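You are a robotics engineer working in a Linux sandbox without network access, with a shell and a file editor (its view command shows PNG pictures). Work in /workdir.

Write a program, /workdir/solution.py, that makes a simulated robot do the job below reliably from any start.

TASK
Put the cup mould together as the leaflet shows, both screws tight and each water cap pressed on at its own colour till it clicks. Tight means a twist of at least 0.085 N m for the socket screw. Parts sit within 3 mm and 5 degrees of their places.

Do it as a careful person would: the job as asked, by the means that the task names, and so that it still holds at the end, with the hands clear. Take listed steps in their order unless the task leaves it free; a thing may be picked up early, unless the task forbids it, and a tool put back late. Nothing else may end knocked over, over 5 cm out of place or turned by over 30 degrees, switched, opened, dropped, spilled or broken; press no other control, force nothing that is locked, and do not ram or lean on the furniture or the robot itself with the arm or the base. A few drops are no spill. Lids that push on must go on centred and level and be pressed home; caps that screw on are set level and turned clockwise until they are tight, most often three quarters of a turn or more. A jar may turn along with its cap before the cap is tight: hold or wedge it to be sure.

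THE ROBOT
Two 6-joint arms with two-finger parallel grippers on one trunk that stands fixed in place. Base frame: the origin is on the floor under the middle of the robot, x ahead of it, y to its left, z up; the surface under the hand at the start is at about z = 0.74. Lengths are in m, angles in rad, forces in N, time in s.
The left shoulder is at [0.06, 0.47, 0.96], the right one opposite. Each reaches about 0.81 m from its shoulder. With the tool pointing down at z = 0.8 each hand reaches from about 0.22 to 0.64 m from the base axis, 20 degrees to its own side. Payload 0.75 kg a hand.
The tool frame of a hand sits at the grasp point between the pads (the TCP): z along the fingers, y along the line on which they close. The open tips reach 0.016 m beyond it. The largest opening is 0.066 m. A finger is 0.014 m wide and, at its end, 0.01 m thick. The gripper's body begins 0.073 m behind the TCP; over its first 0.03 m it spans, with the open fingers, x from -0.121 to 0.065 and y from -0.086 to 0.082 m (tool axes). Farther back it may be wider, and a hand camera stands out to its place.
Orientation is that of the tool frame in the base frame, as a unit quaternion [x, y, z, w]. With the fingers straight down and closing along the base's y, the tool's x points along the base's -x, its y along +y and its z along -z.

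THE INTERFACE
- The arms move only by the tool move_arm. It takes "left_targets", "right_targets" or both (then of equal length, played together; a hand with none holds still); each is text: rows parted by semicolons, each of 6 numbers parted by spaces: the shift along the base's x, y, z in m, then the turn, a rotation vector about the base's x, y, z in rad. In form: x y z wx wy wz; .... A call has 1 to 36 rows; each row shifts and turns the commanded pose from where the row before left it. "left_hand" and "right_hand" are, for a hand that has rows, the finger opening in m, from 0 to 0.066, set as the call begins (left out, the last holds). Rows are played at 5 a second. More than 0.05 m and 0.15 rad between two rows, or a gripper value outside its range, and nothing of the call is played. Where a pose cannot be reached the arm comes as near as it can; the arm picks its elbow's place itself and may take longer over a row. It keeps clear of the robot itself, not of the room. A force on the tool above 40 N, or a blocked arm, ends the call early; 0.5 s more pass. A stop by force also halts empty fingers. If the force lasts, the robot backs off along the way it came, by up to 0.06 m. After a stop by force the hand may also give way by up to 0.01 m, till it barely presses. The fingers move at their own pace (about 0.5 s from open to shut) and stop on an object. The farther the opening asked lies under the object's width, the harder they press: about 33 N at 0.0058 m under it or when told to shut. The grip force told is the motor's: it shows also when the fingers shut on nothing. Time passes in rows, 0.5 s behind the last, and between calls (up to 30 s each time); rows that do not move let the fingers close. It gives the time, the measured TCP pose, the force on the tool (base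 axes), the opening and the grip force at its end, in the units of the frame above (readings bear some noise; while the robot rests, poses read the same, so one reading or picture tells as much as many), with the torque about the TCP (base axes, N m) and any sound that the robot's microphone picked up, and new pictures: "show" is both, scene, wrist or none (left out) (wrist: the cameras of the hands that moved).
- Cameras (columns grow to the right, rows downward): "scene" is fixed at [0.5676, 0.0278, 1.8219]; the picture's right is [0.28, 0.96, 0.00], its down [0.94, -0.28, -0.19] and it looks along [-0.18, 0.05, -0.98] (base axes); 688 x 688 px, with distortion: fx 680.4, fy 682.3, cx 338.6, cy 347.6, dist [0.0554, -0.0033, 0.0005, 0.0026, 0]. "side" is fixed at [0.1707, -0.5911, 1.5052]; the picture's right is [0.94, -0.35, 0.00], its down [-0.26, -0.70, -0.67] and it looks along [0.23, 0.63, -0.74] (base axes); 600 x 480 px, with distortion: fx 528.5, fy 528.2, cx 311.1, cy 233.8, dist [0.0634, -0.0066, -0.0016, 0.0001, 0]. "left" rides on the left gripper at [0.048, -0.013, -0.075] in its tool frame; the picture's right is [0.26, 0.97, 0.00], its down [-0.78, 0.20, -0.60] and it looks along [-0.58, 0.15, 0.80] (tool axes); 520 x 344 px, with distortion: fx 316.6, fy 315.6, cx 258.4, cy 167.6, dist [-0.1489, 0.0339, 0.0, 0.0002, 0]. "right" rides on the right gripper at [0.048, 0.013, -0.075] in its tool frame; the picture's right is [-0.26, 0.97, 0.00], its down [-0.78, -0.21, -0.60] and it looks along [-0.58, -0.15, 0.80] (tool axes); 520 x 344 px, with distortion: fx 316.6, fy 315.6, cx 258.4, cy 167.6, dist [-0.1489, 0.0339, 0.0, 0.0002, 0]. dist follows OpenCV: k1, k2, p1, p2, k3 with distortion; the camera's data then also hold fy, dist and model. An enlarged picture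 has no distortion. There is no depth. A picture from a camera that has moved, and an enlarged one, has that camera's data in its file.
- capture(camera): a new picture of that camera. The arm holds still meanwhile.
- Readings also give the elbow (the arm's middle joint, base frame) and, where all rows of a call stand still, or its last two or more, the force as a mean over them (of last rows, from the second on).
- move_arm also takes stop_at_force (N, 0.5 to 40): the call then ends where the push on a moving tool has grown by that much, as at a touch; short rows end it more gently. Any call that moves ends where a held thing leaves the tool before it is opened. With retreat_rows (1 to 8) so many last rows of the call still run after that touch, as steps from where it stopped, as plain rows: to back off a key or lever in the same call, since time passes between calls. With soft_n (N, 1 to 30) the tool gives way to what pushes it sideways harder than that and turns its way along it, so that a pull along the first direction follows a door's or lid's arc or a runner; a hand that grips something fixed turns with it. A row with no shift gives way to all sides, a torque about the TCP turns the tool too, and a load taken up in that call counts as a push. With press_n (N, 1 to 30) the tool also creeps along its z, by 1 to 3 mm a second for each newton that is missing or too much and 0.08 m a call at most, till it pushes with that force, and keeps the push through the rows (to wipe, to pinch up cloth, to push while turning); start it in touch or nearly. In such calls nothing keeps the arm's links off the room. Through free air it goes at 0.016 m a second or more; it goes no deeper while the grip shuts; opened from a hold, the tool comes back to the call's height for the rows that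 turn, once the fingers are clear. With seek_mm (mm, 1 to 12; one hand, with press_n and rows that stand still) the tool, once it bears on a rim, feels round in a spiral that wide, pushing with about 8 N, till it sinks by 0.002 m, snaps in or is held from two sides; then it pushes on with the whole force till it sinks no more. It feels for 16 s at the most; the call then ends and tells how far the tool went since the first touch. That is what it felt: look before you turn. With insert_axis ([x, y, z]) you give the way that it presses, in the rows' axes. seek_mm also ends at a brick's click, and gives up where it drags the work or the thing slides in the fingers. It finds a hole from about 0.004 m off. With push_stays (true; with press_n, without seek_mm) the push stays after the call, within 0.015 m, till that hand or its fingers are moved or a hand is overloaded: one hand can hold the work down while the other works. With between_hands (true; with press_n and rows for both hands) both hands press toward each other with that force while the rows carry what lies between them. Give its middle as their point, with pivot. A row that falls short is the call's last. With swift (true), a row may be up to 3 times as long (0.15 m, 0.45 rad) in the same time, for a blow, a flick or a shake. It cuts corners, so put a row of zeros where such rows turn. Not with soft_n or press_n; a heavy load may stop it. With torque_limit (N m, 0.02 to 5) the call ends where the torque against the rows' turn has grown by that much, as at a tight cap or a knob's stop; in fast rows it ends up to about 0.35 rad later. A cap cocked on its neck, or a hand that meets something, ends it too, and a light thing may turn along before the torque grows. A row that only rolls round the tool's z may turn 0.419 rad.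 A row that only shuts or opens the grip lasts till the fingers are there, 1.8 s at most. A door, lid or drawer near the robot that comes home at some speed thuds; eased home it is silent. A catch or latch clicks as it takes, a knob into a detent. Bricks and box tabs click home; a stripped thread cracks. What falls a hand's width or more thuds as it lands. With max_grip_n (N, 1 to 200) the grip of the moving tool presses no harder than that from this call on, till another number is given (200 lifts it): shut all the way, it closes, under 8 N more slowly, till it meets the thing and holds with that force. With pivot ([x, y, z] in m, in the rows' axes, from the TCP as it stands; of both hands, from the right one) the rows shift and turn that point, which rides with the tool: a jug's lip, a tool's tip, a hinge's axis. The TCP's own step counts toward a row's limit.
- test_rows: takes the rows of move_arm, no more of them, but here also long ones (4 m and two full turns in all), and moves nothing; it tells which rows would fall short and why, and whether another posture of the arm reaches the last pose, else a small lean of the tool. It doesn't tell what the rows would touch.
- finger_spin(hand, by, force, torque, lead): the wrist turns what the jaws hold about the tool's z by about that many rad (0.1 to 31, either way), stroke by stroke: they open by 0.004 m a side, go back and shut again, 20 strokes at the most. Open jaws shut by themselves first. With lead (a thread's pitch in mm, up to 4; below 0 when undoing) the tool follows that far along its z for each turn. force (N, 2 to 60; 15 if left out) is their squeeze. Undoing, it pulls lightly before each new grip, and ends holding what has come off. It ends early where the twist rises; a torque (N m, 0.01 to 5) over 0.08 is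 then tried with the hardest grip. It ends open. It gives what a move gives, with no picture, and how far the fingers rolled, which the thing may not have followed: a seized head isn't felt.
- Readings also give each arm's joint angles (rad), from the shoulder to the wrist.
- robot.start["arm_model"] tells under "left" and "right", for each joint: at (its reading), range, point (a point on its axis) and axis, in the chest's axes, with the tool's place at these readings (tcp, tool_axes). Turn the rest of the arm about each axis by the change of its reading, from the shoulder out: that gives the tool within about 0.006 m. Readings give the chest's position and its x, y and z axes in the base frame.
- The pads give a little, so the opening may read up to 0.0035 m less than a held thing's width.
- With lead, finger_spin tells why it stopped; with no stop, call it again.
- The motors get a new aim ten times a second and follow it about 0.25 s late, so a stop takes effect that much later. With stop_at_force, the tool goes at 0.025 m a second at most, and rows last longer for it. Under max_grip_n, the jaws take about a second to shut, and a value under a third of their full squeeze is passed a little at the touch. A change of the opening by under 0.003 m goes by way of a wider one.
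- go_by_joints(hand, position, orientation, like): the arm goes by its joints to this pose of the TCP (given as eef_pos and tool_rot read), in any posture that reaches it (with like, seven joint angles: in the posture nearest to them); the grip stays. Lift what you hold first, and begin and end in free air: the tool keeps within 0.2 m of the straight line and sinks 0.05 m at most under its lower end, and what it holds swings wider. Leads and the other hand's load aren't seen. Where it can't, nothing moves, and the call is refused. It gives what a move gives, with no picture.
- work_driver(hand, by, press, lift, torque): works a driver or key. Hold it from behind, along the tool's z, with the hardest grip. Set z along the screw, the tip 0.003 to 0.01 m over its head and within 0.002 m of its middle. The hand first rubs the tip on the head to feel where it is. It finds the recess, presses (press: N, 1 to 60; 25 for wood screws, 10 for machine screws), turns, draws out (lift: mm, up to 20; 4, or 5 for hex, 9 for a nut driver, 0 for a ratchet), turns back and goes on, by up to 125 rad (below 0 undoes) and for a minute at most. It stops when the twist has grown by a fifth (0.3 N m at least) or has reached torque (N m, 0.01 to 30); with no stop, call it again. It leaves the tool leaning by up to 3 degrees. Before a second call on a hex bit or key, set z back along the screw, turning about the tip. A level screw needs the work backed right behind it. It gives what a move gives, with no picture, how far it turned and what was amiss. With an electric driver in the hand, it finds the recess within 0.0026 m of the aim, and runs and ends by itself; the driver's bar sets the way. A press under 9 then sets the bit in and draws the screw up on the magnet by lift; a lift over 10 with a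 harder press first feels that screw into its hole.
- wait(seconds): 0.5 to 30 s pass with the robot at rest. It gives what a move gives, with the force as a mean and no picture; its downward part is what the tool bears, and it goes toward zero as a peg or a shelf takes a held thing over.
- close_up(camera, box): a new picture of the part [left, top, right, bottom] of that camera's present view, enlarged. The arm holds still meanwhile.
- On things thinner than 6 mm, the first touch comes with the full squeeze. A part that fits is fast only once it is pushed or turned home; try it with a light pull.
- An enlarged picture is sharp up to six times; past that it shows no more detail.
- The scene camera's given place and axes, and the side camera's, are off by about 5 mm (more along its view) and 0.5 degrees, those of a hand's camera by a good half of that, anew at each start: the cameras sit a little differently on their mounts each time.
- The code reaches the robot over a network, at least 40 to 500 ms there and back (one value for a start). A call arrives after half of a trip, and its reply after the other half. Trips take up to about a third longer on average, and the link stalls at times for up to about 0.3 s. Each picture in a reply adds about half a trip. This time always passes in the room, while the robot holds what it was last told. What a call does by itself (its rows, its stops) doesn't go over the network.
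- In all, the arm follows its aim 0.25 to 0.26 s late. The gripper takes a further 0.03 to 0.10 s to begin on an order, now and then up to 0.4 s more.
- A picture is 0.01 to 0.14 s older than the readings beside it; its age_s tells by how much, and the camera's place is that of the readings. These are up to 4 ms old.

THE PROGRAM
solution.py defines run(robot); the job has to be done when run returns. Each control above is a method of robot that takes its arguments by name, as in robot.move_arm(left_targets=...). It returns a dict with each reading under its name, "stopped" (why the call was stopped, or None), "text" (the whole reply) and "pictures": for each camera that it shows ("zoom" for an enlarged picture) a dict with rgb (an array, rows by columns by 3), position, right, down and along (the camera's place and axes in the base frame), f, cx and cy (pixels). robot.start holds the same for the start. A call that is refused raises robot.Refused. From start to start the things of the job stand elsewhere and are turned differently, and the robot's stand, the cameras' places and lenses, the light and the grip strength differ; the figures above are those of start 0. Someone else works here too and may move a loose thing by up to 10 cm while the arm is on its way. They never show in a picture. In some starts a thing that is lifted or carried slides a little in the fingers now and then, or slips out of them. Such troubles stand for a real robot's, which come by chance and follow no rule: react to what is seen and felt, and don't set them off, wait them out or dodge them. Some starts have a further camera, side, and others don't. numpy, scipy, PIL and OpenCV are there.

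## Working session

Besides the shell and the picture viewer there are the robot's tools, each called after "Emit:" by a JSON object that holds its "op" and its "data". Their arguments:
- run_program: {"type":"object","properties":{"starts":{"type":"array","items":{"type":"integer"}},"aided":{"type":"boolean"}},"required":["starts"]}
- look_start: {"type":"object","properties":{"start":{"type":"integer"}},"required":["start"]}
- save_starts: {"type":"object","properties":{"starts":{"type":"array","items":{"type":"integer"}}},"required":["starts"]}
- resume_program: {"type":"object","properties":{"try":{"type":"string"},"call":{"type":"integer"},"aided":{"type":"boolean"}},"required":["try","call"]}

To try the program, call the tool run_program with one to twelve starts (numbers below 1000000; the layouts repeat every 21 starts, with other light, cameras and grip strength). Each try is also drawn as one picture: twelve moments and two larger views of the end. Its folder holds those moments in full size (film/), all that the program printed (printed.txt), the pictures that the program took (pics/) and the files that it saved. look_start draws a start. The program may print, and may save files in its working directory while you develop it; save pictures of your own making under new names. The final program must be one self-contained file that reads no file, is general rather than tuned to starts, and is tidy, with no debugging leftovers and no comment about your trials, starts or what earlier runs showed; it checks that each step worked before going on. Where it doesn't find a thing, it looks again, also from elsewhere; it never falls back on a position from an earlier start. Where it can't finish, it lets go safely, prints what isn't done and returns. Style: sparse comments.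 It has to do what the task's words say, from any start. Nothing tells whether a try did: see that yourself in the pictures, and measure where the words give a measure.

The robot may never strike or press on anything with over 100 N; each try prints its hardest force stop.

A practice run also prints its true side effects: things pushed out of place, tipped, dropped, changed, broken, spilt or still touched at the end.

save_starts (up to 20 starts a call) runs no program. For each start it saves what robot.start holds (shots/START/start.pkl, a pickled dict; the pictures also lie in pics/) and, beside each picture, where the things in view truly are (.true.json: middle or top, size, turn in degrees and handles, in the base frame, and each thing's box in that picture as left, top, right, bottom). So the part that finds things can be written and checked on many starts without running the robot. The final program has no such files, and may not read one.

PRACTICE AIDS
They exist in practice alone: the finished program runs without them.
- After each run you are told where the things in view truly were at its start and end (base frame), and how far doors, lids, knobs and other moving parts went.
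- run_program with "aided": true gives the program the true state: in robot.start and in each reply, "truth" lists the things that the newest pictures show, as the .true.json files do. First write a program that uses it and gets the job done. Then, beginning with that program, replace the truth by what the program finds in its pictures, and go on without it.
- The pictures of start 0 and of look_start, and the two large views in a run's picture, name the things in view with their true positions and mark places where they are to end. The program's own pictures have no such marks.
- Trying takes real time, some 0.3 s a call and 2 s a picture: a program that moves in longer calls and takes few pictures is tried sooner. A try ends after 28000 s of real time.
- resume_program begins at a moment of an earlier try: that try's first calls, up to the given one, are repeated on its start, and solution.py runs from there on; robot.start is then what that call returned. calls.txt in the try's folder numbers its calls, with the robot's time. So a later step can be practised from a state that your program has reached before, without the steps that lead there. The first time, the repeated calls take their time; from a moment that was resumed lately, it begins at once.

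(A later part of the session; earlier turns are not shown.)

```bash
cd /workdir && cat src/job.py
```

```text
COARSE = np.array([0.002, 0.002, 0.001, 0.03, 0.03, 0.03])
SNUG = np.array([0.001, 0.001, 0.0008, 0.02, 0.02, 0.03])
FINE = np.array([0.0005, 0.0005, 0.0015, 0.012, 0.012, 0.05])
PARKING = (0.92, 1.5, -1.4)
THREAD_TURNS, PITCH = 4, 0.001


class Job:
    def __init__(self, robot):
        self.robot = robot
        self.world = World(robot)
        self.arms = [Arm(robot, side) for side in ("left", "right")]
        self.out = list(self.arms)
        self.planner = self.wanted = None
        self.tight = []

    def clearance(self, arm, poses):
        P = hand_points(arm.side, OPEN, 20)
        if arm.load:
            P = np.vstack([P, apply(arm.grip, arm.load.solids[0].skin[::4])])
        return gap(apply_each(np.array(poses), P), self.world.bodies(arm.load)).min()

    def route(self, arm, T):
        """A way up to travelling height and across to T that is within reach and clear of things."""
        up = arm.way_up(arm.tool())
        a, b = arm.polar(up[-1]), arm.polar(T)
        choices = [[]] + [[np.r_[c[0], r, c[2:]] for c in (a, b)] for r in (0.5, 0.43, 0.36)]
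        choices += [[np.r_[c[0], 0.4, c[2:4], 0] for c in (a, b)]]
        least = min(0.012, self.clearance(arm, [up[-1], T]) - 0.002)
        for via in choices:
            across = np.array(arm.sweep(a, *via, b))
            if arm.reaches(across[:-1]).all() and self.clearance(arm, across) > least:
                return up[1:] + list(across[:-1]) + [T]
        raise Trouble(f"no way for the {arm.side} arm")

    def travel(self, arm, way, opening=None):
        """Goes to the upper end of the way, and down it."""
        for other in self.out[:]:
            if other is not arm:
                self.park(other)
        self.out = [arm]
        arm.go(self.route(arm, way[-1]) + way[-2::-1], opening)

    def park(self, arm, bearing=PARKING[0]):
        arm.go(self.route(arm, arm.folded(bearing)))
        self.out = [a for a in self.out if a is not arm] + [arm] * (bearing < 0)

    def clear_view(self):
        """Parks each arm where it hides least of the table from the scene camera."""
        eye = np.array(self.robot.start["pictures"]["scene"]["position"])
        for arm in sorted(self.arms, key=lambda a: a not in self.out):
            bearing = min(PARKING, key=lambda b: arm.shadow(arm.folded(b), eye) + 0.02 * PARKING.index(b))
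            if arm in self.out or bearing != PARKING[0]:
                self.park(arm, bearing)

    def lookout(self, arm, point, turn, lean):
        """A pose at travelling height from which the hand's camera looks at the point, or as near as it gets."""
        bearing = np.arctan2(*(point - SHOULDER[arm.side])[1::-1])
        R = tool_rot(bearing + turn, lean)
        eye, along = R @ arm.mount[:3, 3], R @ rot((0, 0.1, 0)) @ arm.mount[:3, 2]
        return arm.ascent(pose(R, point - eye - along * (point[2] - TRAVEL - eye[2]) / along[2]), 0)[0]

    def calibrate(self, arm):
        world, views = self.world, []
        centre = world.one("base").middle
        own = min((t.middle for t in world.things if t.loose), key=lambda p: abs(p[1] - 0.8 * SHOULDER[arm.side][1]))
        for point, turn, lean in ((own, 0, 0), (centre, 0, 0.05), (centre, 0.7, 0.15), (centre, -0.7, 0.15), (centre, 0, 0.4)):
            T = self.lookout(arm, point, turn, lean)
            if arm.reaches(T):
                self.travel(arm, [T], OPEN)
                views.append(arm.view())
        arm.calibrate_mount(views)
        bodies = world.bodies(world.one("leaflet"))
        shares = [arm.locate(view, bodies, doubt=0.0003) for view in views[1:] + views[:1]]
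        if sum(share > 0.55 for share in shares) < 2:
            raise Trouble(f"the {arm.side} hand's camera does not find the mould")
        for view in views:
            view.T = arm.tool(view.q) @ arm.mount
            world.look_with_hand(view, arm.own_fingers(view.q))

    def look_round(self, point, turn=0.0):
        """Looks at what stands round the point with a hand's camera."""
        options = []
        for arm, lean in product(self.arms, (0.3, 0.5, 0.7, 0.9)):
            T = self.lookout(arm, point, turn, lean)
            if arm.reaches(T) and self.clearance(arm, [T]) > 0.02:
                x, y, z = apply(inv(T @ arm.mount), point)
                options.append((np.hypot(x / z, y / z + 0.1) + 0.2 * lean + 0.2 * (arm not in self.out), arm, T))
        if options:
            _, arm, T = min(options, key=first)
            self.travel(arm, [T], OPEN)
            view = arm.view()
            arm.locate(view, self.world.bodies(self.world.one("leaflet")), doubt=0.001)
            self.world.look_with_hand(view, arm.own_fingers())

    def search(self, last=None):
        """Looks for the missing parts: where one was last, then from the scene camera, then all over the table."""
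        if last is not None:
            for turn in (0, 0.8, -0.8):
                if self.world.missing():
                    self.look_round(np.r_[last[:2], TABLE], turn)
            if self.world.missing():
                self.clear_view()
                self.world.look_again("scene")
        for k, y in enumerate(np.arange(-0.45, 0.5, 0.18)):
            for x in (0.33, 0.5, 0.65)[::(-1) ** k]:
                if self.world.missing():
                    self.look_round(np.array([x, y, TABLE]))

    def look_at(self, arm, thing, reach=9):
        """Sets a standing part's place right from the hand's picture."""
        world, view = self.world, arm.view()
        others = world.bodies(thing, world.one("leaflet"))
        arm.locate(view, [*others, thing.body], doubt=0.001)
        others.append(arm.own_fingers())
        T = slide(view, thing.solids, thing.T, others, reach)
        score = match(view, thing.solids, T, others)[0]
        log("   seen", thing.kind, round(score, 2), ((T - thing.T)[:3, 3] * 1e3).round(1))  #D
        if score < 0.36:
            raise Trouble(f"the {thing.kind} is not where it was")
        thing.T = T

    def take(self, thing, plan):
        arm, kind, hold, stance = plan.arm, thing.kind, plan.hold, plan.take
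        turn = stance.yaw - yaw_of(thing.T)

        def part():
            return upright(yaw_of(thing.T) + turn, thing.T[:3, 3])

        self.travel(arm, arm.way_up(backed(part() @ hold.tool, LOOK_BACK), 0, stance.back - LOOK_BACK), stance.opening)
        arm.opening, arm.retreat = stance.opening, (0, stance.back - LOOK_BACK)
        self.look_at(arm, thing)
        arm.line(backed(part() @ hold.tool, 0.02), 0.012)
        arm.retreat = (0, stance.back - 0.02)
        self.look_at(arm, thing, 6)
        tool = part() @ hold.tool
        arm.retreat = (0, stance.back)
        arm.line(backed(tool, 0.003), 0.005)
        n = arm.settle(tool, apply(tool, PINCH), COARSE if hold.width > 0.015 and stance.cost < 5 else SNUG)
        log("   at grasp", n, (small_motion(arm.tool() @ inv(tool), apply(tool, PINCH)) * 1e3).round(1))  #D
        arm.relax(0)
        log("   gripped", arm.width, arm.read("gripper_force"), (small_motion(arm.tool() @ inv(tool), apply(tool, PINCH)) * 1e3).round(1))  #D
        if not -0.0045 < arm.width - hold.width < 0.002:
            raise Trouble(f"the fingers missed the {kind}")
        grip = pose(inv(hold.tool)[:3, :3], (inv(arm.tool()) @ part())[:3, 3] * (1, 0, 1))
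        arm.load, arm.hold, arm.grip, arm.retreat, arm.shown = thing, hold, grip, stance.way, 1.0
        arm.first_grip = grip  #D
        self.withdraw(arm)
        log("   lifted", arm.width, arm.read("contact_force"))  #D
        arm.check_grip(arm.view())

    def withdraw(self, arm):
        """Leaves by the way that was planned, gently at first."""
        way = arm.way_up(arm.tool(), *arm.retreat)
        if len(way) > 1:
            gentle = [T for A, B in zip(way, way[1:3]) for T in straight(A, B, 0.005)]
            arm.go(gentle + way[3:], free=False)
        arm.retreat = (0, 0)

    def top(self):
        """The plate that lies uppermost, or the base."""
        return max((t for t in self.world.things if t.kind == "base" or t.placed and t.kind in PLATES), key=lambda t: t.T[2, 3])

    def sight(self, arm, but=None):
        """Takes a picture at the mould, and from it the places of the hand, its load and the top plate."""
        view, things = arm.view(), self.world.things
        if arm.load:
            arm.check_grip(view)
        fixed = [t for t in things if t is not but and (t.placed or t.kind in ("base", "rack"))]
        arm.locate(view, [t.body for t in fixed], [t.body for t in things if t.loose and t not in fixed])
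        top = self.top()
        if top.loose and top is not but:
            others = [*self.world.bodies(top), arm.own_fingers()]
            D, seen, _ = align(view, [top.body], others, top.T[:3, 3], [4e-4, 4e-4, 1e-6, 1e-6, 1e-6, 0.002], (3, 2, 2))
            if seen > 0.6:
                top.T = D @ top.T
            log("   top", round(seen, 2), ((top.T - self.world.one("base").T)[:2, 3] * 1e3).round(2))  #D
        return view

    def off(self, arm, goal):  #D
        x = small_motion(inv(goal) @ arm.held(), np.zeros(3))  #D
        return np.r_[x[:3] * 1e3, np.degrees(x[3:])].round(2)  #D

    def let_go(self, arm, stance, T):
        arm.load.T, arm.load, arm.retreat = T, None, (0, stance.back)
        arm.relax()
        arm.set_fingers(stance.opening)
        arm.line(backed(arm.tool(), 0.04), 0.008, free=False)
        arm.retreat = (0, stance.back - 0.04)

    def stand(self, arm, stance, spot):
        """Sets the part down on the table."""
        thing, T = arm.load, upright(stance.yaw, spot[:3, 3])

        def look():
            view = arm.view()
            arm.check_grip(view)
            arm.locate(view, self.world.bodies(thing, self.world.one("leaflet")), [thing.body], doubt=0.001)

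        self.travel(arm, arm.way_up(raised(T, 0.016) @ inv(arm.grip)))
        look()
        for _ in range(4):
            arm.settle(raised(T, 0.004) @ inv(arm.grip), T[:3, 3], np.array([0.003, 0.003, 0.0015, 0.012, 0.012, 0.05]))
            T[:2, 3] = arm.held()[:2, 3]
            for _ in range(4):
                if arm.held()[2, 3] > TABLE + 0.0004:
                    arm.line(raised(arm.tool(), TABLE - 0.0003 - arm.held()[2, 3]), 0.002, free=False)
                    log("   lowered", self.off(arm, T), arm.read("contact_force"))  #D
            look()
            log("   standing", self.off(arm, T))  #D
            if arm.held()[2, 3] < TABLE + 0.002 and arm.held()[2, 2] > np.cos(0.04):
                break
        self.let_go(arm, stance, upright(yaw_of(arm.held()), [*arm.held()[:2, 3], TABLE]))
        self.look_at(arm, thing)
        self.withdraw(arm)

    def fit(self, arm, stance, goal):
        """Puts the part into the mould: it is rubbed round the rim till it sinks, and then pressed home."""
        thing, base = arm.load, self.world.one("base")
        step, plate, cap = STEPS[STAGE[thing.kind]], thing.kind in PLATES, "cap" in thing.kind
        rim = (step.rim - step.foot) * MM
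        host = base if plate or cap else self.top()
        half_turns = round((yaw_of(host.T) - yaw_of(base.T)) / np.pi)
        level = upright(yaw_of(base.T) + np.pi * half_turns, [*base.T[:2, 3], host.T[2, 3]])
        seat = inv(level) @ upright(stance.yaw, goal[:3, 3])
        slack = FINE * (1, 1, 1, 1, 1, 0.12) * 1.5 if plate else FINE
        clicks = arm.clicks

        def at(height):
            return raised(host.T @ seat, height) @ inv(arm.grip)

        def off():
            return (arm.held() - host.T @ seat)[:3, 3]

        def height():
            return off()[2] + 0.05 * plate * abs(arm.held()[2, 0])

        def press_home():
            for push in (6, 10, 14, 18, 22, 26) if cap else (6, 9, 12, 15):
                before = np.inf
                while 0.001 < off()[2] < before - 0.003:
                    before = off()[2]
                    arm.line(at(max(before - 0.011, 0)), 0.003, free=False)
                    log("   down", self.off(arm, host.T @ seat), arm.read("contact_force"))  #D
                arm.rub(arm.held()[:3, 3], push, 0.00012 * min(push - 6, 6))
                log("   pressed", push, self.off(arm, host.T @ seat), arm.read("contact_force"))  #D
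                self.sight(arm)
                log("   sits", self.off(arm, host.T @ seat))  #D
                if arm.clicks > clicks if cap else height() < 0.0015 + 0.0001 * (push - 6):
                    return True
            return cap and height() < 0.002

        self.travel(arm, arm.way_up(at(max(stance.way[0], rim + 0.014))))
        self.sight(arm)
        arm.retreat, anew = (stance.way[0], 0), True
        for attempt in range(12):
            if anew:
                arm.line(at(rim + 0.006), 0.005, free=attempt == 0)
                self.sight(arm)
                log("   hover", self.off(arm, host.T @ seat))  #D
                arm.settle(at(rim + 0.004), goal[:3, 3] + rim * UP, slack, 4)
                log("   ready", self.off(arm, host.T @ seat))  #D
                arm.line(at(rim - 0.0005), 0.002, free=False)
                log("   touch", self.off(arm, host.T @ seat), arm.read("contact_force"))  #D
            arm.rub(arm.held()[:3, 3], 6 + attempt % 3, 0.001 + 0.0004 * min(attempt, 6), -off() * (1, 1, 0))
            log("   rubbed", self.off(arm, host.T @ seat), arm.read("contact_force"))  #D
            self.sight(arm)
            log("   now at", self.off(arm, host.T @ seat))  #D
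            entered = height() < rim - 0.004 and np.hypot(*off()[:2]) < 0.007
            if entered and press_home():
                break
            anew = entered or attempt % 3 == 2 or arm.held()[2, 2] < np.cos(0.035)
        else:
            raise Trouble(f"the {thing.kind} does not go in")
        log("NOTE slow fit", thing.kind, attempt) if attempt > 2 else 0  #D
        self.let_go(arm, stance, host.T @ seat)
        thing.placed = True
        self.measure(arm, thing)
        self.withdraw(arm)

    def measure(self, arm, thing):
        """How far a part in the mould stands over its place."""
        view = self.sight(arm, thing)
        others = [*self.world.bodies(thing), arm.own_fingers()]
        D, share, C = align(view, [thing.body], others, thing.T[:3, 3], [0.0005, 0.0005, 0.004, 0.01, 0.01, 0.005], (12, 8, 6, 4, 3, 2, 2))
        log("   placed", thing.kind, round(share, 2), (small_motion(D, thing.T[:3, 3]) * 1e3).round(1))  #D
        if share < 0.3:
            thing.placed = False
            raise Trouble(f"the {thing.kind} is not in its place")
        return small_motion(D, thing.T[:3, 3])[2]

    def tighten(self, screw):
        """Turns the screw in by strokes of the whole hand about its axis."""
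        arm, hold, yaws = self.planner.strokes(screw)
        log("tighten", arm.side, np.degrees(hold.lean), np.degrees(yaws[[0, -1]]), hold.tool[:3, 3])  #D
        plate = self.top()
        seat, opening = (inv(plate.T) @ screw.T)[:, 3], hold.openings[0]

        def at(yaw, height=0.0):
            screw.T[:2, 3] = (plate.T @ seat)[:2]
            return upright(yaw, [*screw.T[:2, 3], TABLE + SCREW_HOME + height]) @ hold.tool

        self.travel(arm, arm.way_up(at(yaws[0], 0.012)), opening)
        arm.opening, arm.retreat = opening, (0.02, 0)
        for _ in range(40):
            left = 2 * np.pi * THREAD_TURNS - screw.turned
            screw.T[2, 3] = TABLE + SCREW_HOME + PITCH * max(left / 2 / np.pi, 0)
            view = self.sight(arm, screw)
            DATA.append(("stroke", screw.turned, screw.T.copy(), view, arm.enlarge(view, apply(screw.T, 0.024 * UP), 0.03)))  #D
            if left < -0.7:
                break
            height, head = max(screw.T[2, 3] - TABLE - SCREW_HOME - 0.001, 0.0007), apply(screw.T, 0.021 * UP)
            arm.line(at(yaws[0], height + 0.001), 0.004)
            n = arm.settle(at(yaws[0], height), head, SNUG * (1, 1, 0.8, 1, 1, 1), 4)
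            arm.relax(0)
            log("   shut", n, arm.width, (small_motion(arm.tool() @ inv(at(yaws[0])), head) * 1e3).round(1))  #D
            yaw, bite = yaws[0], 0.0065 < arm.width < 0.0108
            if bite:
                try:
                    arm.go([at(y, height) for y in yaws[1:] if yaws[0] - y < left + 1], free=False)
                except Stop:
                    log("   stopped")  #D
                yaw -= wrap(yaws[0] - yaw_of(arm.tool() @ inv(hold.tool)) - 2) + 2
                screw.turned += yaws[0] - yaw
            log("   turned", np.degrees(screw.turned).round(), arm.width, arm.read("contact_force"), arm.read("wrist_torque"), (small_motion(arm.tool() @ inv(at(yaw)), head) * 1e3).round(1))  #D
            arm.relax(opening)
            arm.go([at(yaw, 0.006), *(at(y, 0.012) for y in np.linspace(yaw, yaws[0], 2 + int((yaws[0] - yaw) / 0.14)))])
        self.measure(arm, screw)
        self.experiment(arm, screw, hold, yaws)  #D
        self.tight.append(screw)
        self.withdraw(arm)

    def free_hands(self):
        """Takes the hands away from the work, setting down what they still hold."""
        for arm in self.out[:]:
            if arm.load and arm.width < arm.hold.width - 0.0055:
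                arm.load.T, arm.load = arm.held(), None
            if not arm.load:
                arm.relax(max(arm.opening, arm.width))
            self.withdraw(arm)
            if arm.load:
                self.stand(arm, *self.planner.refuge(arm))
                self.wanted = None

    def recover(self):
        self.free_hands()
        if self.wanted and not self.wanted.placed:
            self.world.things.remove(self.wanted)
            self.search(self.wanted.middle)
        self.wanted = None

    def carry_out(self, move):
        log(move.thing.kind, move.plan.arm.side, np.degrees(move.plan.hold.lean).round(), [np.round(np.hstack(s), 3) for s in move.plan[3:]], move.thing.T[:3, 3], move.goal[:3, 3], move.final)  #D
        self.wanted = move.thing
        self.take(move.thing, move.plan)
        (self.fit if move.final else self.stand)(move.plan.arm, move.plan.put, move.goal)
        self.wanted = None

    def slack_screws(self):
        return [t for t in self.world.things if t.kind == "screw" and t.placed and t not in self.tight]

    def assemble(self):
        for stage, step in enumerate(STEPS):
            troubles = []
            while self.planner.goals(step.kind) or self.slack_screws():
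                try:
                    if troubles and troubles[-1]:
                        troubles[-1] = None
                        self.recover()
                    if self.planner.goals(step.kind):
                        self.carry_out(self.planner.next_move(stage))
                    else:
                        self.tighten(self.slack_screws()[0])
                except Trouble as trouble:
                    log("TROUBLE", trouble)  #D
                    troubles.append(trouble)
                    if len(troubles) > 5:
                        raise

    def prepare(self):
        self.clear_view()
        self.world.find_parts(*self.world.find_fixtures("scene"))
        log("missing", self.world.missing())  #D
        for arm in self.arms:
            self.calibrate(arm)
        self.search()
        self.planner = Planner(self.world, self.arms)

    def work(self):
        try:
            self.prepare()
            self.assemble()
        except Trouble as trouble:
            log("NOTE gave up:", trouble)
            self.free_hands()
        for arm in self.out[:]:
            self.park(arm)
```

```bash
cd /workdir && dev/L 018_start6 | grep -n -i "roll\|spin\|tighten\|turned\|shut\|stopped\|TROUBLE\|TEXT" | cut -c1-330 | head -150
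```

```text
213:[172 p56 400s 497r] TEXT stopped in row 15 (left hand): the held thing left the tool; the commanded pose is now the measured one
214:[172 p56 400s 497r] TROUBLE the left arm was stopped: stopped in row 15 (left hand): the held thing left the tool; the commanded pose is now the measured one
604:[495 p149 992s 1233r] tighten left 0.0 [ 52.5 -127.5] [0.0041 0. 0.034 ]
607:[504 p151 1008s 1249r] shut 4 0.0088 [ 0.2 -0.2 2. 1.8 -3.6 0. ]
608:[505 p151 1015s 1271r] turned 180.0 0.0087 [0.9, -0.7, -6.7] [-0.18, -0.08, 0.02] [ 0.6 -0.1 2.8 -1. 1.6 -0. ]
611:[515 p153 1032s 1290r] shut 4 0.0088 [ 0.1 -0.2 2.2 6.1 3.4 1. ]
612:[516 p153 1039s 1317r] turned 360.0 0.0088 [1.6, -1.6, -7.4] [-0.18, -0.12, 0.02] [-0.1 0.1 2.9 -4.9 -8.3 -0. ]
615:[522 p155 1050s 1336r] shut 0 0.0089 [ 0.6 0.1 1.7 1.4 1.5 -2.4]
616:[523 p155 1057s 1362r] turned 539.0 0.0086 [4.5, -4.4, -4.4] [-0.13, -0.01, 0.0] [ 0.5 -0.1 1.4 -2.8 -0.5 0. ]
619:[530 p157 1070s 1379r] shut 1 0.009 [-0.2 -0.3 1.4 -0.6 -1. -0.2]
620:[531 p157 1077s 1404r] turned 719.0 0.009 [5.0, -5.4, -5.5] [0.1, 0.07, 0.02] [ 0.6 -0.1 1.9 0. -5.6 -0. ]
623:[537 p159 1089s 1415r] shut 0 0.009 [ 0.2 -0.3 1. -1.6 2.8 -0.1]
624:[538 p159 1096s 1436r] turned 899.0 0.0088 [5.4, -4.6, -7.1] [-0.16, -0.03, 0.05] [ 0.1 0.4 0.8 2.8 -2.4 -0. ]
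627:[547 p161 1111s 1451r] shut 3 0.0085 [ 0.3 0.1 1.7 3.4 -0.4 0.3]
628:[548 p161 1118s 1471r] turned 1079.0 0.0085 [8.2, -7.4, -3.3] [0.1, 0.16, 0.03] [ 0.4 0.4 1. -3.2 -3.6 0. ]
631:[556 p163 1133s 1494r] shut 2 0.0088 [-0.5 -1.3 0.7 2.5 0.7 -4. ]
632:[557 p163 1140s 1524r] turned 1259.0 0.0088 [7.2, -5.4, -3.6] [0.17, 0.07, -0.02] [ 0.7 0.7 0.7 -1.1 -3.9 -0. ]
635:[565 p165 1154s 1542r] shut 2 0.0088 [-0.3 0.2 0.2 3.5 2.3 -3.2]
636:[566 p165 1161s 1567r] turned 1438.0 0.0088 [7.6, -5.7, -3.3] [0.13, 0.06, 0.02] [ 1. -0.1 0.1 -1. -1.1 0. ]
639:[576 p167 1179s 1587r] shut 4 0.009 [ 0.2 0.1 -0.1 -0.6 4.1 -0.2]
640:[577 p167 1182s 1594r] turned 1491.0 0.0084 [-4.0, 4.1, 0.1] [-0.24, -0.06, 0.03] [-0.6 0.1 0.2 2.1 -0.8 0. ]
648:[593 p172 1207s 1616r] roll open {} ran [ 0. 0. 1. 4. -2. 498.] [0.07, -0.08, 0.01] 0.0245 0.0 lag 1.3
651:[607 p174 1228s 1636r] roll at [ 1.4 0.6 11. ] {} ran [ 0. 0. 0. -2. 2. 499.] [-0.04, -0.1, -0.01] 0.008 20.9 lag -1.0
654:[618 p176 1245s 1652r] roll open {} ran [ 0. 0. -3. -1. 4. 495.] [-0.03, -0.12, 0.0] 0.0241 0.1 lag 3.1
657:[632 p178 1266s 1673r] roll at [ 2.9 0.5 12.1] {} ran [ 0. 0. 0. -3. 0. 507.] [-0.07, -0.18, -0.04] 0.0081 21.3 lag -7.0
660:[646 p180 1285s 1691r] TEXT stopped in row 3 (left hand): the torque grew by the amount asked; the commanded pose is now the measured one
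661:[646 p180 1285s 1691r] roll at [-0.1 -0.5 10.3] {'torque_limit': 0.04} STOP [ 0. 0. 0. -1. 2. 33.] [-0.07, -0.13, -0.06] 0.0088 21.0 lag 0.0
664:[660 p182 1307s 1718r] roll at [-0.1 -1.3 9.2] {'torque_limit': 0.06} ran [ 0. 0. 0. 0. 0. 492.] [0.01, -0.11, 0.0] 0.0088 21.2 lag 10.0
667:[669 p184 1321s 1736r] roll at [ 1.2 0.3 10.9] {'torque_limit': 0.08} ran [ 0. 0. -2. -2. 2. 502.] [-0.1, -0.12, -0.01] 0.0082 20.9 lag -2.0
670:[679 p186 1338s 1756r] roll at [ 1.2 0.3 10.6] {'torque_limit': 0.1} ran [ 0. 0. -2. 0. 6. 495.] [-0.09, -0.16, 0.01] 0.0089 21.4 lag 5.0
673:[693 p188 1359s 1775r] roll at [-0.3 -0.7 9.3] {'torque_limit': 0.12} ran [ 2. 0. 0. 0. 5. 496.] [-0.02, 0.01, 0.06] 0.009 21.1 lag 6.0
676:[707 p190 1390s 1807r] TEXT fingers rolled: 0.785 | strokes: 1
677:[707 p190 1390s 1807r] spin 0.06 [ 1.4 0.2 11.7] None 0.785
680:[721 p192 1416s 1833r] TEXT fingers rolled: 0.803 | strokes: 1
681:[721 p192 1416s 1833r] spin 0.085 [-0.2 -0.2 9.7] None 0.803
684:[735 p194 1441s 1862r] TEXT fingers rolled: 0.803 | strokes: 1
685:[735 p194 1441s 1862r] spin 0.11 [-0.5 0.3 9.1] None 0.803
688:[747 p196 1464s 1883r] TEXT fingers rolled: 0.803 | strokes: 1
689:[747 p196 1464s 1883r] spin 0.15 [ 1. 0.1 10.2] None 0.803
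692:[761 p198 1488s 1903r] TEXT fingers rolled: 0.803 | strokes: 1
693:[761 p198 1488s 1903r] spin None [ 0.8 -1.1 11.2] None 0.803
696:[775 p200 1509s 1920r] roll at [ 0.8 0.4 11.4] {'swift': True} ran [ 1. -2. 0. 0. 0. 791.] [0.02, -0.02, 0.05] 0.008 20.8 lag 9.0
699:[785 p202 1525s 1934r] roll at [ 1.5 -0.4 10.6] {} ran [ 0. 0. -2. 0. -2. 492.] [0.07, 0.15, 0.0] 0.0089 21.1 lag 8.0
702:[791 p204 1535s 1943r] tighten left 14.999999999999998 [ 15. -105.] [0.0007 0. 0.0358]
705:[800 p206 1550s 1953r] shut 4 0.0091 [ 3.4 -1.4 8.6 1.6 -16.1 12.3]
706:[801 p206 1555s 1963r] turned 120.0 0.0089 [-6.9, 6.6, -0.6] [-0.1, -0.22, 0.01] [-0.2 -2.1 2.5 -5.5 -5.1 0. ]
709:[811 p208 1570s 1979r] shut 4 0.0089 [-0.9 -1.2 3. 7.5 1.5 -0.7]
710:[812 p208 1575s 1988r] turned 240.0 0.0086 [-8.9, 7.5, 0.6] [-0.06, -0.22, 0.06] [ 0.4 -0.5 2.5 -8. -6.9 0. ]
713:[822 p210 1591s 2001r] shut 4 0.0084 [ 0.3 -0.8 3.6 -0.7 5.4 -1.6]
714:[823 p210 1596s 2010r] turned 359.0 0.0083 [4.1, -4.2, 5.4] [0.11, 0.06, -0.02] [ 0.9 -0.6 2.7 -7. -10. 0. ]
717:[833 p212 1612s 2030r] shut 4 0.0088 [-0. -0.2 3. 3.5 -6.6 0.8]
718:[834 p212 1617s 2040r] turned 479.0 0.0088 [-10.9, 9.4, -0.4] [-0.04, -0.11, 0.03] [ 0.2 0.8 2.2 3.7 10.4 0. ]
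721:[844 p214 1633s 2059r] shut 4 0.0087 [-0.5 -0.3 -0.1 4.3 -1.6 -5.8]
722:[845 p214 1639s 2073r] turned 599.0 0.0087 [-8.3, 7.6, 0.0] [0.01, -0.16, 0.04] [-1.2 0.2 -0.5 0.2 6.8 -0. ]
725:[855 p216 1655s 2086r] shut 4 0.0084 [ 1.5 -0.2 2.2 -0.3 -8.6 6.5]
726:[856 p216 1660s 2095r] turned 719.0 0.0085 [-0.5, -0.4, 1.4] [0.08, 0.06, -0.01] [ 0.3 -0.8 1.9 -6. -7.4 0. ]
729:[866 p218 1677s 2111r] shut 4 0.0085 [-0.3 -1.1 -0.4 -2.9 5.8 -7.9]
730:[867 p218 1682s 2120r] turned 839.0 0.0086 [5.1, -5.9, 1.0] [0.13, 0.08, -0.08] [ 0.1 0.8 -1.4 0.1 -7. -0. ]
733:[876 p220 1696s 2135r] shut 3 0.0086 [ 0.4 -0.7 0.1 -1.4 -1.8 2.5]
734:[877 p220 1702s 2146r] turned 959.0 0.0086 [-6.5, 6.1, -0.1] [-0.08, -0.16, 0.05] [-1.4 0.6 -1.2 0.5 -7.8 -0. ]
737:[887 p222 1718s 2163r] shut 4 0.0085 [-0.5 0. -1. 9.8 -4.4 4.5]
738:[888 p222 1723s 2173r] turned 1078.0 0.0085 [-7.5, 7.1, 0.9] [-0.08, -0.19, 0.04] [ 0.4 0.5 -0. -3.6 -6.9 0. ]
741:[898 p224 1740s 2189r] shut 4 0.0078 [ 0. -0.6 2.2 9. -13.2 7.7]
742:[899 p224 1745s 2203r] turned 1198.0 0.0081 [-8.1, 7.7, -0.3] [-0.07, -0.2, 0.05] [ 0.6 0.3 1. -2.9 -9.4 0. ]
745:[909 p226 1762s 2222r] shut 4 0.0078 [ 2.7 -0.8 2.5 -10.5 8.9 -2.5]
746:[910 p226 1767s 2238r] turned 1317.0 0.0078 [0.8, -1.0, 2.2] [0.1, 0.03, -0.02] [-0.2 -2.1 2.5 -6.7 2.1 -0. ]
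749:[916 p228 1777s 2251r] shut 0 0.0085 [ 0.3 -1.3 0.5 -2.3 -4.5 -2.7]
750:[917 p228 1782s 2265r] turned 1437.0 0.0085 [1.9, -2.7, 0.3] [0.07, 0.05, -0.03] [-0.2 -0. -0.5 2.5 5.8 0. ]
753:[927 p230 1798s 2281r] shut 4 0.0078 [ 0.1 -0.4 0.5 6.6 -16.4 -2.6]
754:[928 p230 1801s 2290r] turned 1496.0 0.0078 [5.8, -6.7, -3.8] [-0.02, -0.12, 0.09] [-0.8 -0.7 1.1 -2.1 1.1 -0. ]
797:[966 p243 1871s 2360r] TROUBLE the collar is not where it was
859:[1034 p258 2004s 2505r] TEXT heard: snap
1001:[1125 p284 2173s 2954r] TEXT heard: snap
```

```bash
cd /workdir && cat src/plan.py src/order.py
```

```text
# For each kind: its width where it is held, the heights over its foot at which the fingertips may end,
# and the top of the band on which they bear (mm).
HOLD = {"core": (30, [22.5], 30), "ring": (38, [2.5], 9), "pillar": (12, [29, 41], 68), "stripper": (52, [2.5], 10),
        "cavity": (52, [12, 16], 28), "insert": (18, [29.8], 38), "runner": (52, [3], 14), "screw": (10, [16, 18.5], 23.5),
        "bush": (24, [15.5], 24.3), "collar": (48, [2.8], 10.8), "red cap": (22, [6], 17.5), "blue cap": (22, [6], 17.5),
        "head": (10, [18.7], 23.5)}
# A plate can also be held by the web between its two big holes.
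WEB = {"stripper": 22.6, "cavity": 23.8, "runner": 45.7}
PAD = np.array([(-6.1, 0, 0), (-0.9, 0, 15.3), (9.1, 0, 15.3), (12.1, 0, 0)]) * MM
LEANS = np.radians([0, 8, 15, 22, 29, 36, 41, 46, 50])
LOOK_BACK = 0.055


def block_points(*sections, step):
    """Points on the skin of a body given by its sections, (y, x0, x1, z0, z1) in mm."""
    sections, P = np.array(sections, float), []
    ys = np.linspace(*sections[[0, -1], 0], 2 + int(np.ptp(sections[:, 0]) / step))
    for y in ys:
        x0, x1, z0, z1 = (np.interp(y, sections[:, 0], c) for c in sections.T[1:])
        xs, zs = (np.linspace(a, b, 2 + int((b - a) / step)) for a, b in ((x0, x1), (z0, z1)))
        P += [(x, y, z) for x in xs for z in zs if x in (x0, x1) or z in (z0, z1) or y in ys[[0, -1]]]
    return np.array(P) * MM


@lru_cache
def hand_points(side, opening, step=7):
    """Points on the hand's skin, in the tool frame: rail, camera, bracket with its strut, wrist and fingers."""
    camera = 13 if side == "right" else -13
    P = [block_points((-84, -21, 21, -104, -75), (-25, -32, 32, -104, -75), (25, -32, 32, -104, -75),
                      (84, -21, 21, -104, -75), step=step),
         block_points((camera - 12, 32, 66, -99, -74), (camera + 12, 32, 66, -99, -74), step=step),
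         block_points((-28, -120, -56, -138, -95), (28, -120, -56, -138, -95), step=1.5 * step),
         block_points((-15, -56, -32, -120, -95), (15, -56, -32, -120, -95), step=step),
         block_points((-33, -36, 36, -235, -104), (33, -36, 36, -235, -104), step=2 * step)]
    sections = np.array([(15.3, -0.9, 9.1, 0, 2.5), (-38, -19, 20, 4.5, 25), (-50, -28, 29, 6, 25), (-75, -24, 24, 6, 26)])
    for z in np.r_[15.3:-8:-0.4 * step, -10:-75:-step]:
        x0, x1, y0, y1 = (np.interp(-z, -sections[:, 0], c) for c in sections.T[1:])
        P.append(np.array([(x, s * (opening / MM / 2 + y), z) for x in np.linspace(x0, x1, 4) for y in (y0, y1)
                           for s in (1, -1)]) * MM)
    return np.vstack(P)


Hold = namedtuple("Hold", "cost lean tool width openings")


def holds(kind):
    """The ways to hold a part, each with the tool's pose in the part's frame."""
    width, heights, top = HOLD[kind]
    plate = kind in PLATES
    styles = [(0.5 * k, 0, width, height, (14, 9, 6), LEANS) for k, height in enumerate(heights)]
    if plate:
        styles.append((30, np.pi / 2, WEB[kind], top - 7, (10,), LEANS[:5]))
    out = []
    for cost, heading, width, height, margins, leans in styles:
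        for lean, shift in product(leans, (0,) if plate else (0, -0.002, 0.002, -0.0035, 0.0035)):
            R = tool_rot(0, lean)
            T = pose(R, [shift - R[0] @ PINCH, 0, height * MM - (PAD @ R[2]).min()])
            x, _, z = apply(T, PAD[::-1]).T
            bearing = top * MM - np.interp(0, np.maximum.accumulate(x), z)
            if bearing > 0.0028:
                out.append(Hold(cost + 5 * lean ** 2 + (shift / 0.0022) ** 2 + (0.004 / bearing) ** 2, lean,
                                pose(rz(heading)) @ T, width * MM, [(width + m) * MM for m in margins]))
    return out


HOLDS = {kind: holds(kind) for kind in HOLD}


def yaw_of(T):
    return np.arctan2(T[1, 0], T[0, 0])


def upright(yaw, foot):
    return pose(rz(yaw), foot)


CELL, FAR = 0.003, 0.018
CORNER, CELLS = np.array([0.1, -0.75, TABLE - 0.006]), (270, 500, 92)


@lru_cache(60)
def imprint(solid, place):
    T = np.reshape(place, (4, 4))
    P = apply(T, solid.skin)
    lo, hi = (np.clip((p - CORNER) / CELL, 0, CELLS).astype(int) for p in (P.min(0) - FAR, P.max(0) + FAR + CELL))
    box = tuple(map(slice, lo, hi))
    cells = CORNER + CELL * np.mgrid[box].reshape(3, -1).T
    return box, solid.gap(apply(inv(T), cells)).reshape(hi - lo).astype(np.float32)


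class Room:
    """How far each place over the table lies from the nearest thing, up to FAR."""

    def __init__(self, bodies):
        self.bodies = bodies
        self.field = np.empty(CELLS, np.float32)
        self.field[:] = np.minimum(CORNER[2] - TABLE + CELL * np.arange(CELLS[2]), FAR)
        for solids, T in bodies:
            for box, gaps in (imprint(s, tuple(T.flat)) for s in solids):
                np.minimum(self.field[box], gaps, out=self.field[box])

    def gap(self, P):
        return map_coordinates(self.field, np.moveaxis((P - CORNER) / CELL, -1, 0), order=1, mode="nearest")

    def rise(self, kind, foot):
        """How far a part must be lifted to pass over what stands near it."""
        reach = np.linalg.norm(SHAPES[kind][0].hi[:2]) + 0.03
        P = np.vstack([apply(T, s.skin) for solids, T in self.bodies for s in solids if solids is not SHAPES["leaflet"]])
        return max(P[np.hypot(*(P - foot)[:, :2].T) < reach, 2].max(initial=0) + 0.01 - foot[2], 0.025)


# The empty hand comes or goes by `back` along its fingers; `way` is the lift and the way back with the part.
Stance = namedtuple("Stance", "cost yaw opening back way")
Plan = namedtuple("Plan", "cost arm hold take put")
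NO_STANCE = Stance(np.inf, 0, OPEN, 0, (0, 0))
NO_PLAN = Plan(np.inf, None, None, None, None)
LOW_WAYS = [(0.005, 0.06), (0.02, 0.06), (0.005, 0.1), (0.02, 0.1), (0.005, 0.14)]


def strain(arm, poses):
    """A cost for an elbow that is nearly straight and a wrist that is little bent or far rolled."""
    q = arm.joints(poses)
    cost = (np.maximum(0.95 - q[..., 2], 0) / 0.3) ** 2 + (np.maximum(0.55 - q[..., 4], 0) / 0.2) ** 2 + q[..., 5] ** 2 / 3
    return np.where(arm.reaches(poses), cost, np.inf)


def crowding(room, P):
    """A cost for how near points come to things or, less so, to the table; infinite where they touch."""
    height, gaps = P[..., 2] - TABLE, room.gap(P)
    table = np.where(gaps > height - 0.0002, 0.003, 0)
    nearest = (gaps + table).min(-1)
    cost = np.maximum(0.01 / np.maximum(nearest + 0.001, 1e-4) - 0.6, 0) ** 2
    return np.where((nearest > 0.0004) & (height.min(-1) > 0.002), cost, np.inf)


def good_enough(choices, rate):
    """The cost and the best of the choices, which are rated in turn till one is good; later ones cost more."""
    best = (np.inf, choices[0])
    for k, choice in enumerate(choices):
        if best[0] > 1.5 * k + 0.5 or k == 0:
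            best = min(best, (rate(choice) + 1.5 * k, choice), key=first)
    return best


class Stances:
    """The ways for one hand to take a part from T, or to put it there."""

    def __init__(self, room, arm, kind, T, taking):
        foot = T[:3, 3]
        self.room, self.arm, self.kind, self.known = room, arm, kind, {}
        rise = room.rise(kind, foot)
        self.ways = [(rise, 0.0)] + (LOW_WAYS if taking else [])
        if kind in PLATES:
            self.yaws = yaw_of(T) + np.array([0, np.pi])
        else:
            self.yaws = yaw_of(room.bodies[0][1]) + np.radians(np.arange(0, 360, 7.5))
        tools = np.array([upright(yaw, foot) for yaw in self.yaws]) @ np.array([h.tool for h in HOLDS[kind]])[:, None]
        costs = strain(arm, np.array([tools, raised(tools, 0.025 if taking else rise), backed(tools, LOOK_BACK)])).max(0)
        costs[arm.joints(raised(tools, TRAVEL - foot[2]))[..., 4] < LOWEST[4]] = np.inf
        self.tools, self.costs, self.bounds = tools, costs, costs.copy()
        for h, hold in enumerate(HOLDS[kind]):
            fit = costs[h] < np.inf
            if fit.any():
                P = apply_each(tools[h, fit], hand_points(arm.side, hold.openings[-1], 30))
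                self.bounds[h, fit] += crowding(room, P)

    def best(self, h):
        """The best stance with hold h."""
        if h not in self.known:
            best = NO_STANCE
            for y in np.argsort(self.bounds[h])[:12]:
                if self.bounds[h, y] < best.cost - 0.5:
                    best = min(best, self.closely(h, y, best.cost - self.costs[h, y]), key=first)
            self.known[h] = best
        return self.known[h]

    def least(self):
        """The cost of the best hold and stance."""
        costs, best = np.array([hold.cost for hold in HOLDS[self.kind]]), np.inf
        bounds = costs + self.bounds.min(1)
        for h in np.argsort(bounds):
            if bounds[h] < 0.8 * best - 1:
                best = min(best, costs[h] + self.best(h).cost)
        return best

    def rate(self, poses, P):
        poses = np.array(poses)
        return crowding(self.room, apply_each(poses, P).reshape(-1, 3)) if self.arm.reaches(poses).all() else np.inf

    def closely(self, h, y, limit):
        arm, hold, tool = self.arm, HOLDS[self.kind][h], self.tools[h, y]
        skin = apply(inv(hold.tool), SHAPES[self.kind][0].skin)

        def loaded(way):
            poses = arm.way_up(tool, *way)
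            free = len(spaced(way[0])) - 1
            part = self.room.gap(apply_each(np.array(poses[free:]), skin)).min()
            return self.rate(poses[1:], hand_points(arm.side, hold.width)) if part > 0.0025 else np.inf

        near = [backed(tool, d) for d in (0, 0.012, 0.03)]
        cost, opening = good_enough(hold.openings, lambda o: self.rate(near, hand_points(arm.side, o)))
        if cost >= limit:
            return NO_STANCE
        far, back = good_enough((LOOK_BACK, 0.1, 0.14),
                                lambda d: self.rate(arm.way_up(tool, 0, d)[3:], hand_points(arm.side, opening)))
        if far >= limit:
            return NO_STANCE
        out, way = good_enough(self.ways, loaded)
        return Stance(self.costs[h, y] + max(cost, far, out), self.yaws[y], opening, back, way)


def carry(takes, puts, best=NO_PLAN):
    """The best plan that joins the two, if it beats the one given."""
    kind = takes.kind
    bounds = np.array([hold.cost for hold in HOLDS[kind]]) + takes.bounds.min(1) + 1.5 * puts.bounds.min(1)
    for h in np.argsort(bounds):
        if bounds[h] < 0.85 * best.cost - 0.5 and takes.best(h).cost < np.inf:
            hold, take, put = HOLDS[kind][h], takes.best(h), puts.best(h)
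            best = min(best, Plan(hold.cost + take.cost + 1.5 * put.cost, takes.arm, hold, take, put), key=first)
    return best


# In the leaflet's order: the part, its places (mm, the mould's axes), the height of its foot there,
# and the height at which it meets a rim on the way down.
Step = namedtuple("Step", "kind places foot rim")
STEPS = [Step("core", [(30, 0), (-30, 0)], 12, 32),
         Step("ring", [(30, 0), (-30, 0)], 32, 54),
         Step("pillar", [(72, 0), (-72, 0)], 12, 32),
         Step("stripper", [(0, 0)], 32, 82),
         Step("cavity", [(0, 0)], 42, 82),
         Step("insert", [(30, 0), (-30, 0)], 42, 70),
         Step("runner", [(0, 0)], 70, 82),
         Step("screw", [(57, 17), (-57, -17)], 70, 84),
         Step("bush", [(0, 0)], 70.5, 84),
         Step("collar", [(0, 0)], 84, 96),
         Step("red cap", [(112, -36)], 12, 28),
         Step("blue cap", [(-112, -36)], 12, 28)]
STAGE = {step.kind: k for k, step in enumerate(STEPS)}
SCREW_HOME = 0.066
DETOUR = 30
Move = namedtuple("Move", "thing plan goal final")


class Planner:
    """Chooses the next move: a part into the mould, or to a handier spot on the table."""

    def __init__(self, world, arms):
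        self.world, self.arms, self.times = world, arms, {}
        feet = np.vstack([apply(t.T, s.skin) for t in world.things if t.kind != "leaflet" for s in t.solids])
        self.table = ConvexHull(feet[:, :2]).equations

    def waiting(self, kind=None):
        return [t for t in self.world.things if t.loose and not t.placed and kind in (None, t.kind)]

    def goals(self, kind):
        """The places for this kind that are still empty."""
        step, side = STEPS[STAGE[kind]], (self.world.red_side if "cap" in kind else 1, 1)
        goals = [self.world.one("base").T @ pose(p=np.r_[np.multiply(place, side), step.foot] * MM) for place in step.places]
        filled = [t.T[:2, 3] for t in self.world.things if t.placed and t.kind == kind]
        return [G for G in goals if all(np.linalg.norm(p - G[:2, 3]) > 0.01 for p in filled)]

    def foreseen(self, stage, *but):
        """The bodies as they will stand when that step begins."""
        stay = [t.body for t in self.world.things if t not in but and (t.placed or STAGE.get(t.kind, stage) >= stage)]
        return stay + [(SHAPES[step.kind], G) for step in STEPS[:stage] for G in self.goals(step.kind)]

    def stances(self, bodies, kind, T, taking):
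        room = Room(bodies)
        return [Stances(room, arm, kind, T, taking) for arm in self.arms]

    def take_cost(self, thing, bodies):
        return min(s.least() for s in self.stances(bodies, thing.kind, thing.T, True))

    def time_for(self, thing, stage):
        """The step at which the part is best picked up: the growing mould may bar the way to it later."""
        if thing not in self.times:
            own = STAGE[thing.kind]
            costs = {own: self.take_cost(thing, self.foreseen(own, thing))}
            if costs[own] > DETOUR:
                for k in range(own - 1, stage - 1, -1):
                    costs[k] = DETOUR + self.take_cost(thing, self.foreseen(k, thing))
            self.times[thing] = min(costs, key=costs.get)
            log("   time for", thing.kind, {k: round(c) if c < 1e9 else c for k, c in costs.items()}) if len(costs) > 1 else 0  #D
        return self.times[thing]

    def direct(self, thing, goal, bodies):
        """The best plan to carry the part to its goal, and the cost of doing so directly or by a detour."""
        takes, puts = self.stances(bodies, thing.kind, thing.T, True), self.stances(bodies, thing.kind, goal, False)
        plan = NO_PLAN
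        for pair in zip(takes, puts):
            plan = carry(*pair, plan)
        if plan.cost < DETOUR:
            return plan, plan.cost
        return plan, min(plan.cost, DETOUR + min(s.least() for s in takes) + 1.5 * min(s.least() for s in puts))

    def spots(self, kind, bodies, arms):
        """Free places on the table, those first that are roomy and handy for these arms."""
        points = np.array([(x, y, TABLE) for x in np.arange(*AREA[:, 0], 0.02) for y in np.arange(*AREA[:, 1], 0.02)])
        yaws = np.radians(np.arange(0, 180, 30)) if kind in PLATES else [0]
        poses = np.array([upright(yaw, p) for p in points for yaw in yaws])
        skin = SHAPES[kind][0].skin
        P = apply_each(poses, skin[::1 + len(skin) // 60])
        on_table = (P[..., :2] @ self.table[:, :2].T + self.table[:, 2]).max((1, 2)) < 0
        poses, clear = poses[on_table], gap(P[on_table], bodies, 0.08).min(1)
        costs = ((0.08 - clear) / 0.025) ** 2
        for arm in arms:
            d = (poses[:, :3, 3] - SHOULDER[arm.side]) * (1, 1, 0)
            costs += ((np.linalg.norm(d, axis=1) - 0.54) / 0.09) ** 2
            if kind in PLATES:
                costs += 2 * (1 - ((d * poses[:, :3, 0]).sum(1) ** 2 / (d * d).sum(1)))
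        out = []
        for T in poses[np.argsort(costs)][clear[np.argsort(costs)] > 0.012]:
            if all(np.linalg.norm((T - U)[:3, 3]) > 0.035 or abs(wrap(yaw_of(T) - yaw_of(U))) > 0.6 for U in out):
                out.append(T)
                if len(out) == 12:
                    break
        return out

    def detour(self, thing, goal):
        """The best move to a spot from which the part can be taken to its goal when its time comes."""
        kind, best, least = thing.kind, None, np.inf
        now, then = self.world.bodies(thing), self.foreseen(STAGE[kind], thing)
        room, later = Room(now), Room(then)
        for takes, puts in product(self.stances(now, kind, thing.T, True), self.stances(then, kind, goal, False)):
            bound = takes.least() + 1.5 * puts.least()
            for spot in self.spots(kind, now, (takes.arm, puts.arm)) if bound < least else ():
                if bound + 4 < least:
                    plan = carry(takes, Stances(room, takes.arm, kind, spot, False))
                    if plan.cost < least:
                        cost = plan.cost + carry(Stances(later, puts.arm, kind, spot, True), puts).cost
                        if cost < least:
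                            best, least = Move(thing, plan, spot, False), cost
        return best

    def aside(self, thing):
        moves = (self.detour(thing, goal) for goal in self.goals(thing.kind))
        return next((move for move in moves if move), None)

    def next_move(self, stage):
        kind = STEPS[stage].kind
        for thing in self.waiting():
            if thing.kind != kind and self.time_for(thing, stage) <= stage:
                self.times[thing] = STAGE[thing.kind]
                move = self.aside(thing)
                if move:
                    return move
        things, goals, options = self.waiting(kind), self.goals(kind), []
        for (i, thing), (j, goal) in product(enumerate(things), enumerate(goals)):
            plan, cost = self.direct(thing, goal, self.world.bodies(thing))
            then = 0
            if cost < np.inf and len(things) == len(goals) == 2:
                then = self.direct(things[1 - i], goals[1 - j], [*self.world.bodies(*things), (thing.solids, goal)])[1]
            options.append((cost + min(then, 500), cost, Move(thing, plan, goal, True)))
        for _, cost, move in sorted(options, key=first):
            detour = self.detour(move.thing, move.goal) if cost < move.plan.cost else None
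            if detour or move.plan.cost < np.inf:
                return detour or move
        for thing, other in product(things, self.waiting()):
            if 0 < np.linalg.norm(other.middle - thing.middle) < 0.15:
                move = self.take_cost(thing, self.world.bodies(thing, other)) < np.inf and self.aside(other)
                if move:
                    return move
        raise Trouble(f"no way to reach the {kind}" if things else f"the {kind} is not in sight")

    def refuge(self, arm):
        """A stance and a spot for setting down what the hand holds."""
        kind, bodies = arm.load.kind, self.world.bodies(arm.load)
        room, h = Room(bodies), next(h for h, hold in enumerate(HOLDS[kind]) if hold is arm.hold)
        found = [(Stances(room, arm, kind, spot, False).best(h), spot) for spot in self.spots(kind, bodies, [arm])]
        found = [(stance.cost + 0.3 * k, stance, spot) for k, (stance, spot) in enumerate(found) if stance.cost < np.inf]
        if not found:
            raise Trouble(f"no room to set the {kind} down")
        return min(found, key=first)[1:]

    def strokes(self, screw):
        """The arm, hold and falling headings that give the longest stroke with a good bite on the screw's head."""
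        room, best = Room(self.world.bodies(screw)), (np.inf,)
        yaws = np.radians(np.arange(360, -360, -7.5))
        frames = np.array([upright(yaw, [*screw.T[:2, 3], TABLE + SCREW_HOME]) for yaw in yaws])
        for arm, hold in product(self.arms, HOLDS["head"]):
            tools = frames @ hold.tool
            strains = strain(arm, np.array([tools, raised(tools, 0.025)])).max(0)
            fit = strains < 3
            if fit.any():
                P = hand_points(arm.side, hold.openings[0], 14)
                fit[fit] = room.gap(apply_each(tools[fit], P[P[:, 2] < 0])).min(1) > 0.005
            for n in (24, 20, 16, 13, 10, 8, 6):
                for i in np.flatnonzero(np.convolve(fit, np.ones(n + 1), "valid") > n):
                    cost = hold.cost + 40 / n + strains[i:i + n + 1].mean()
                    best = min(best, (cost, arm, hold, yaws[i:i + n + 1]), key=first)
        if best[0] == np.inf:
            raise Trouble("no way to turn the screw")
        return best[1:]
```

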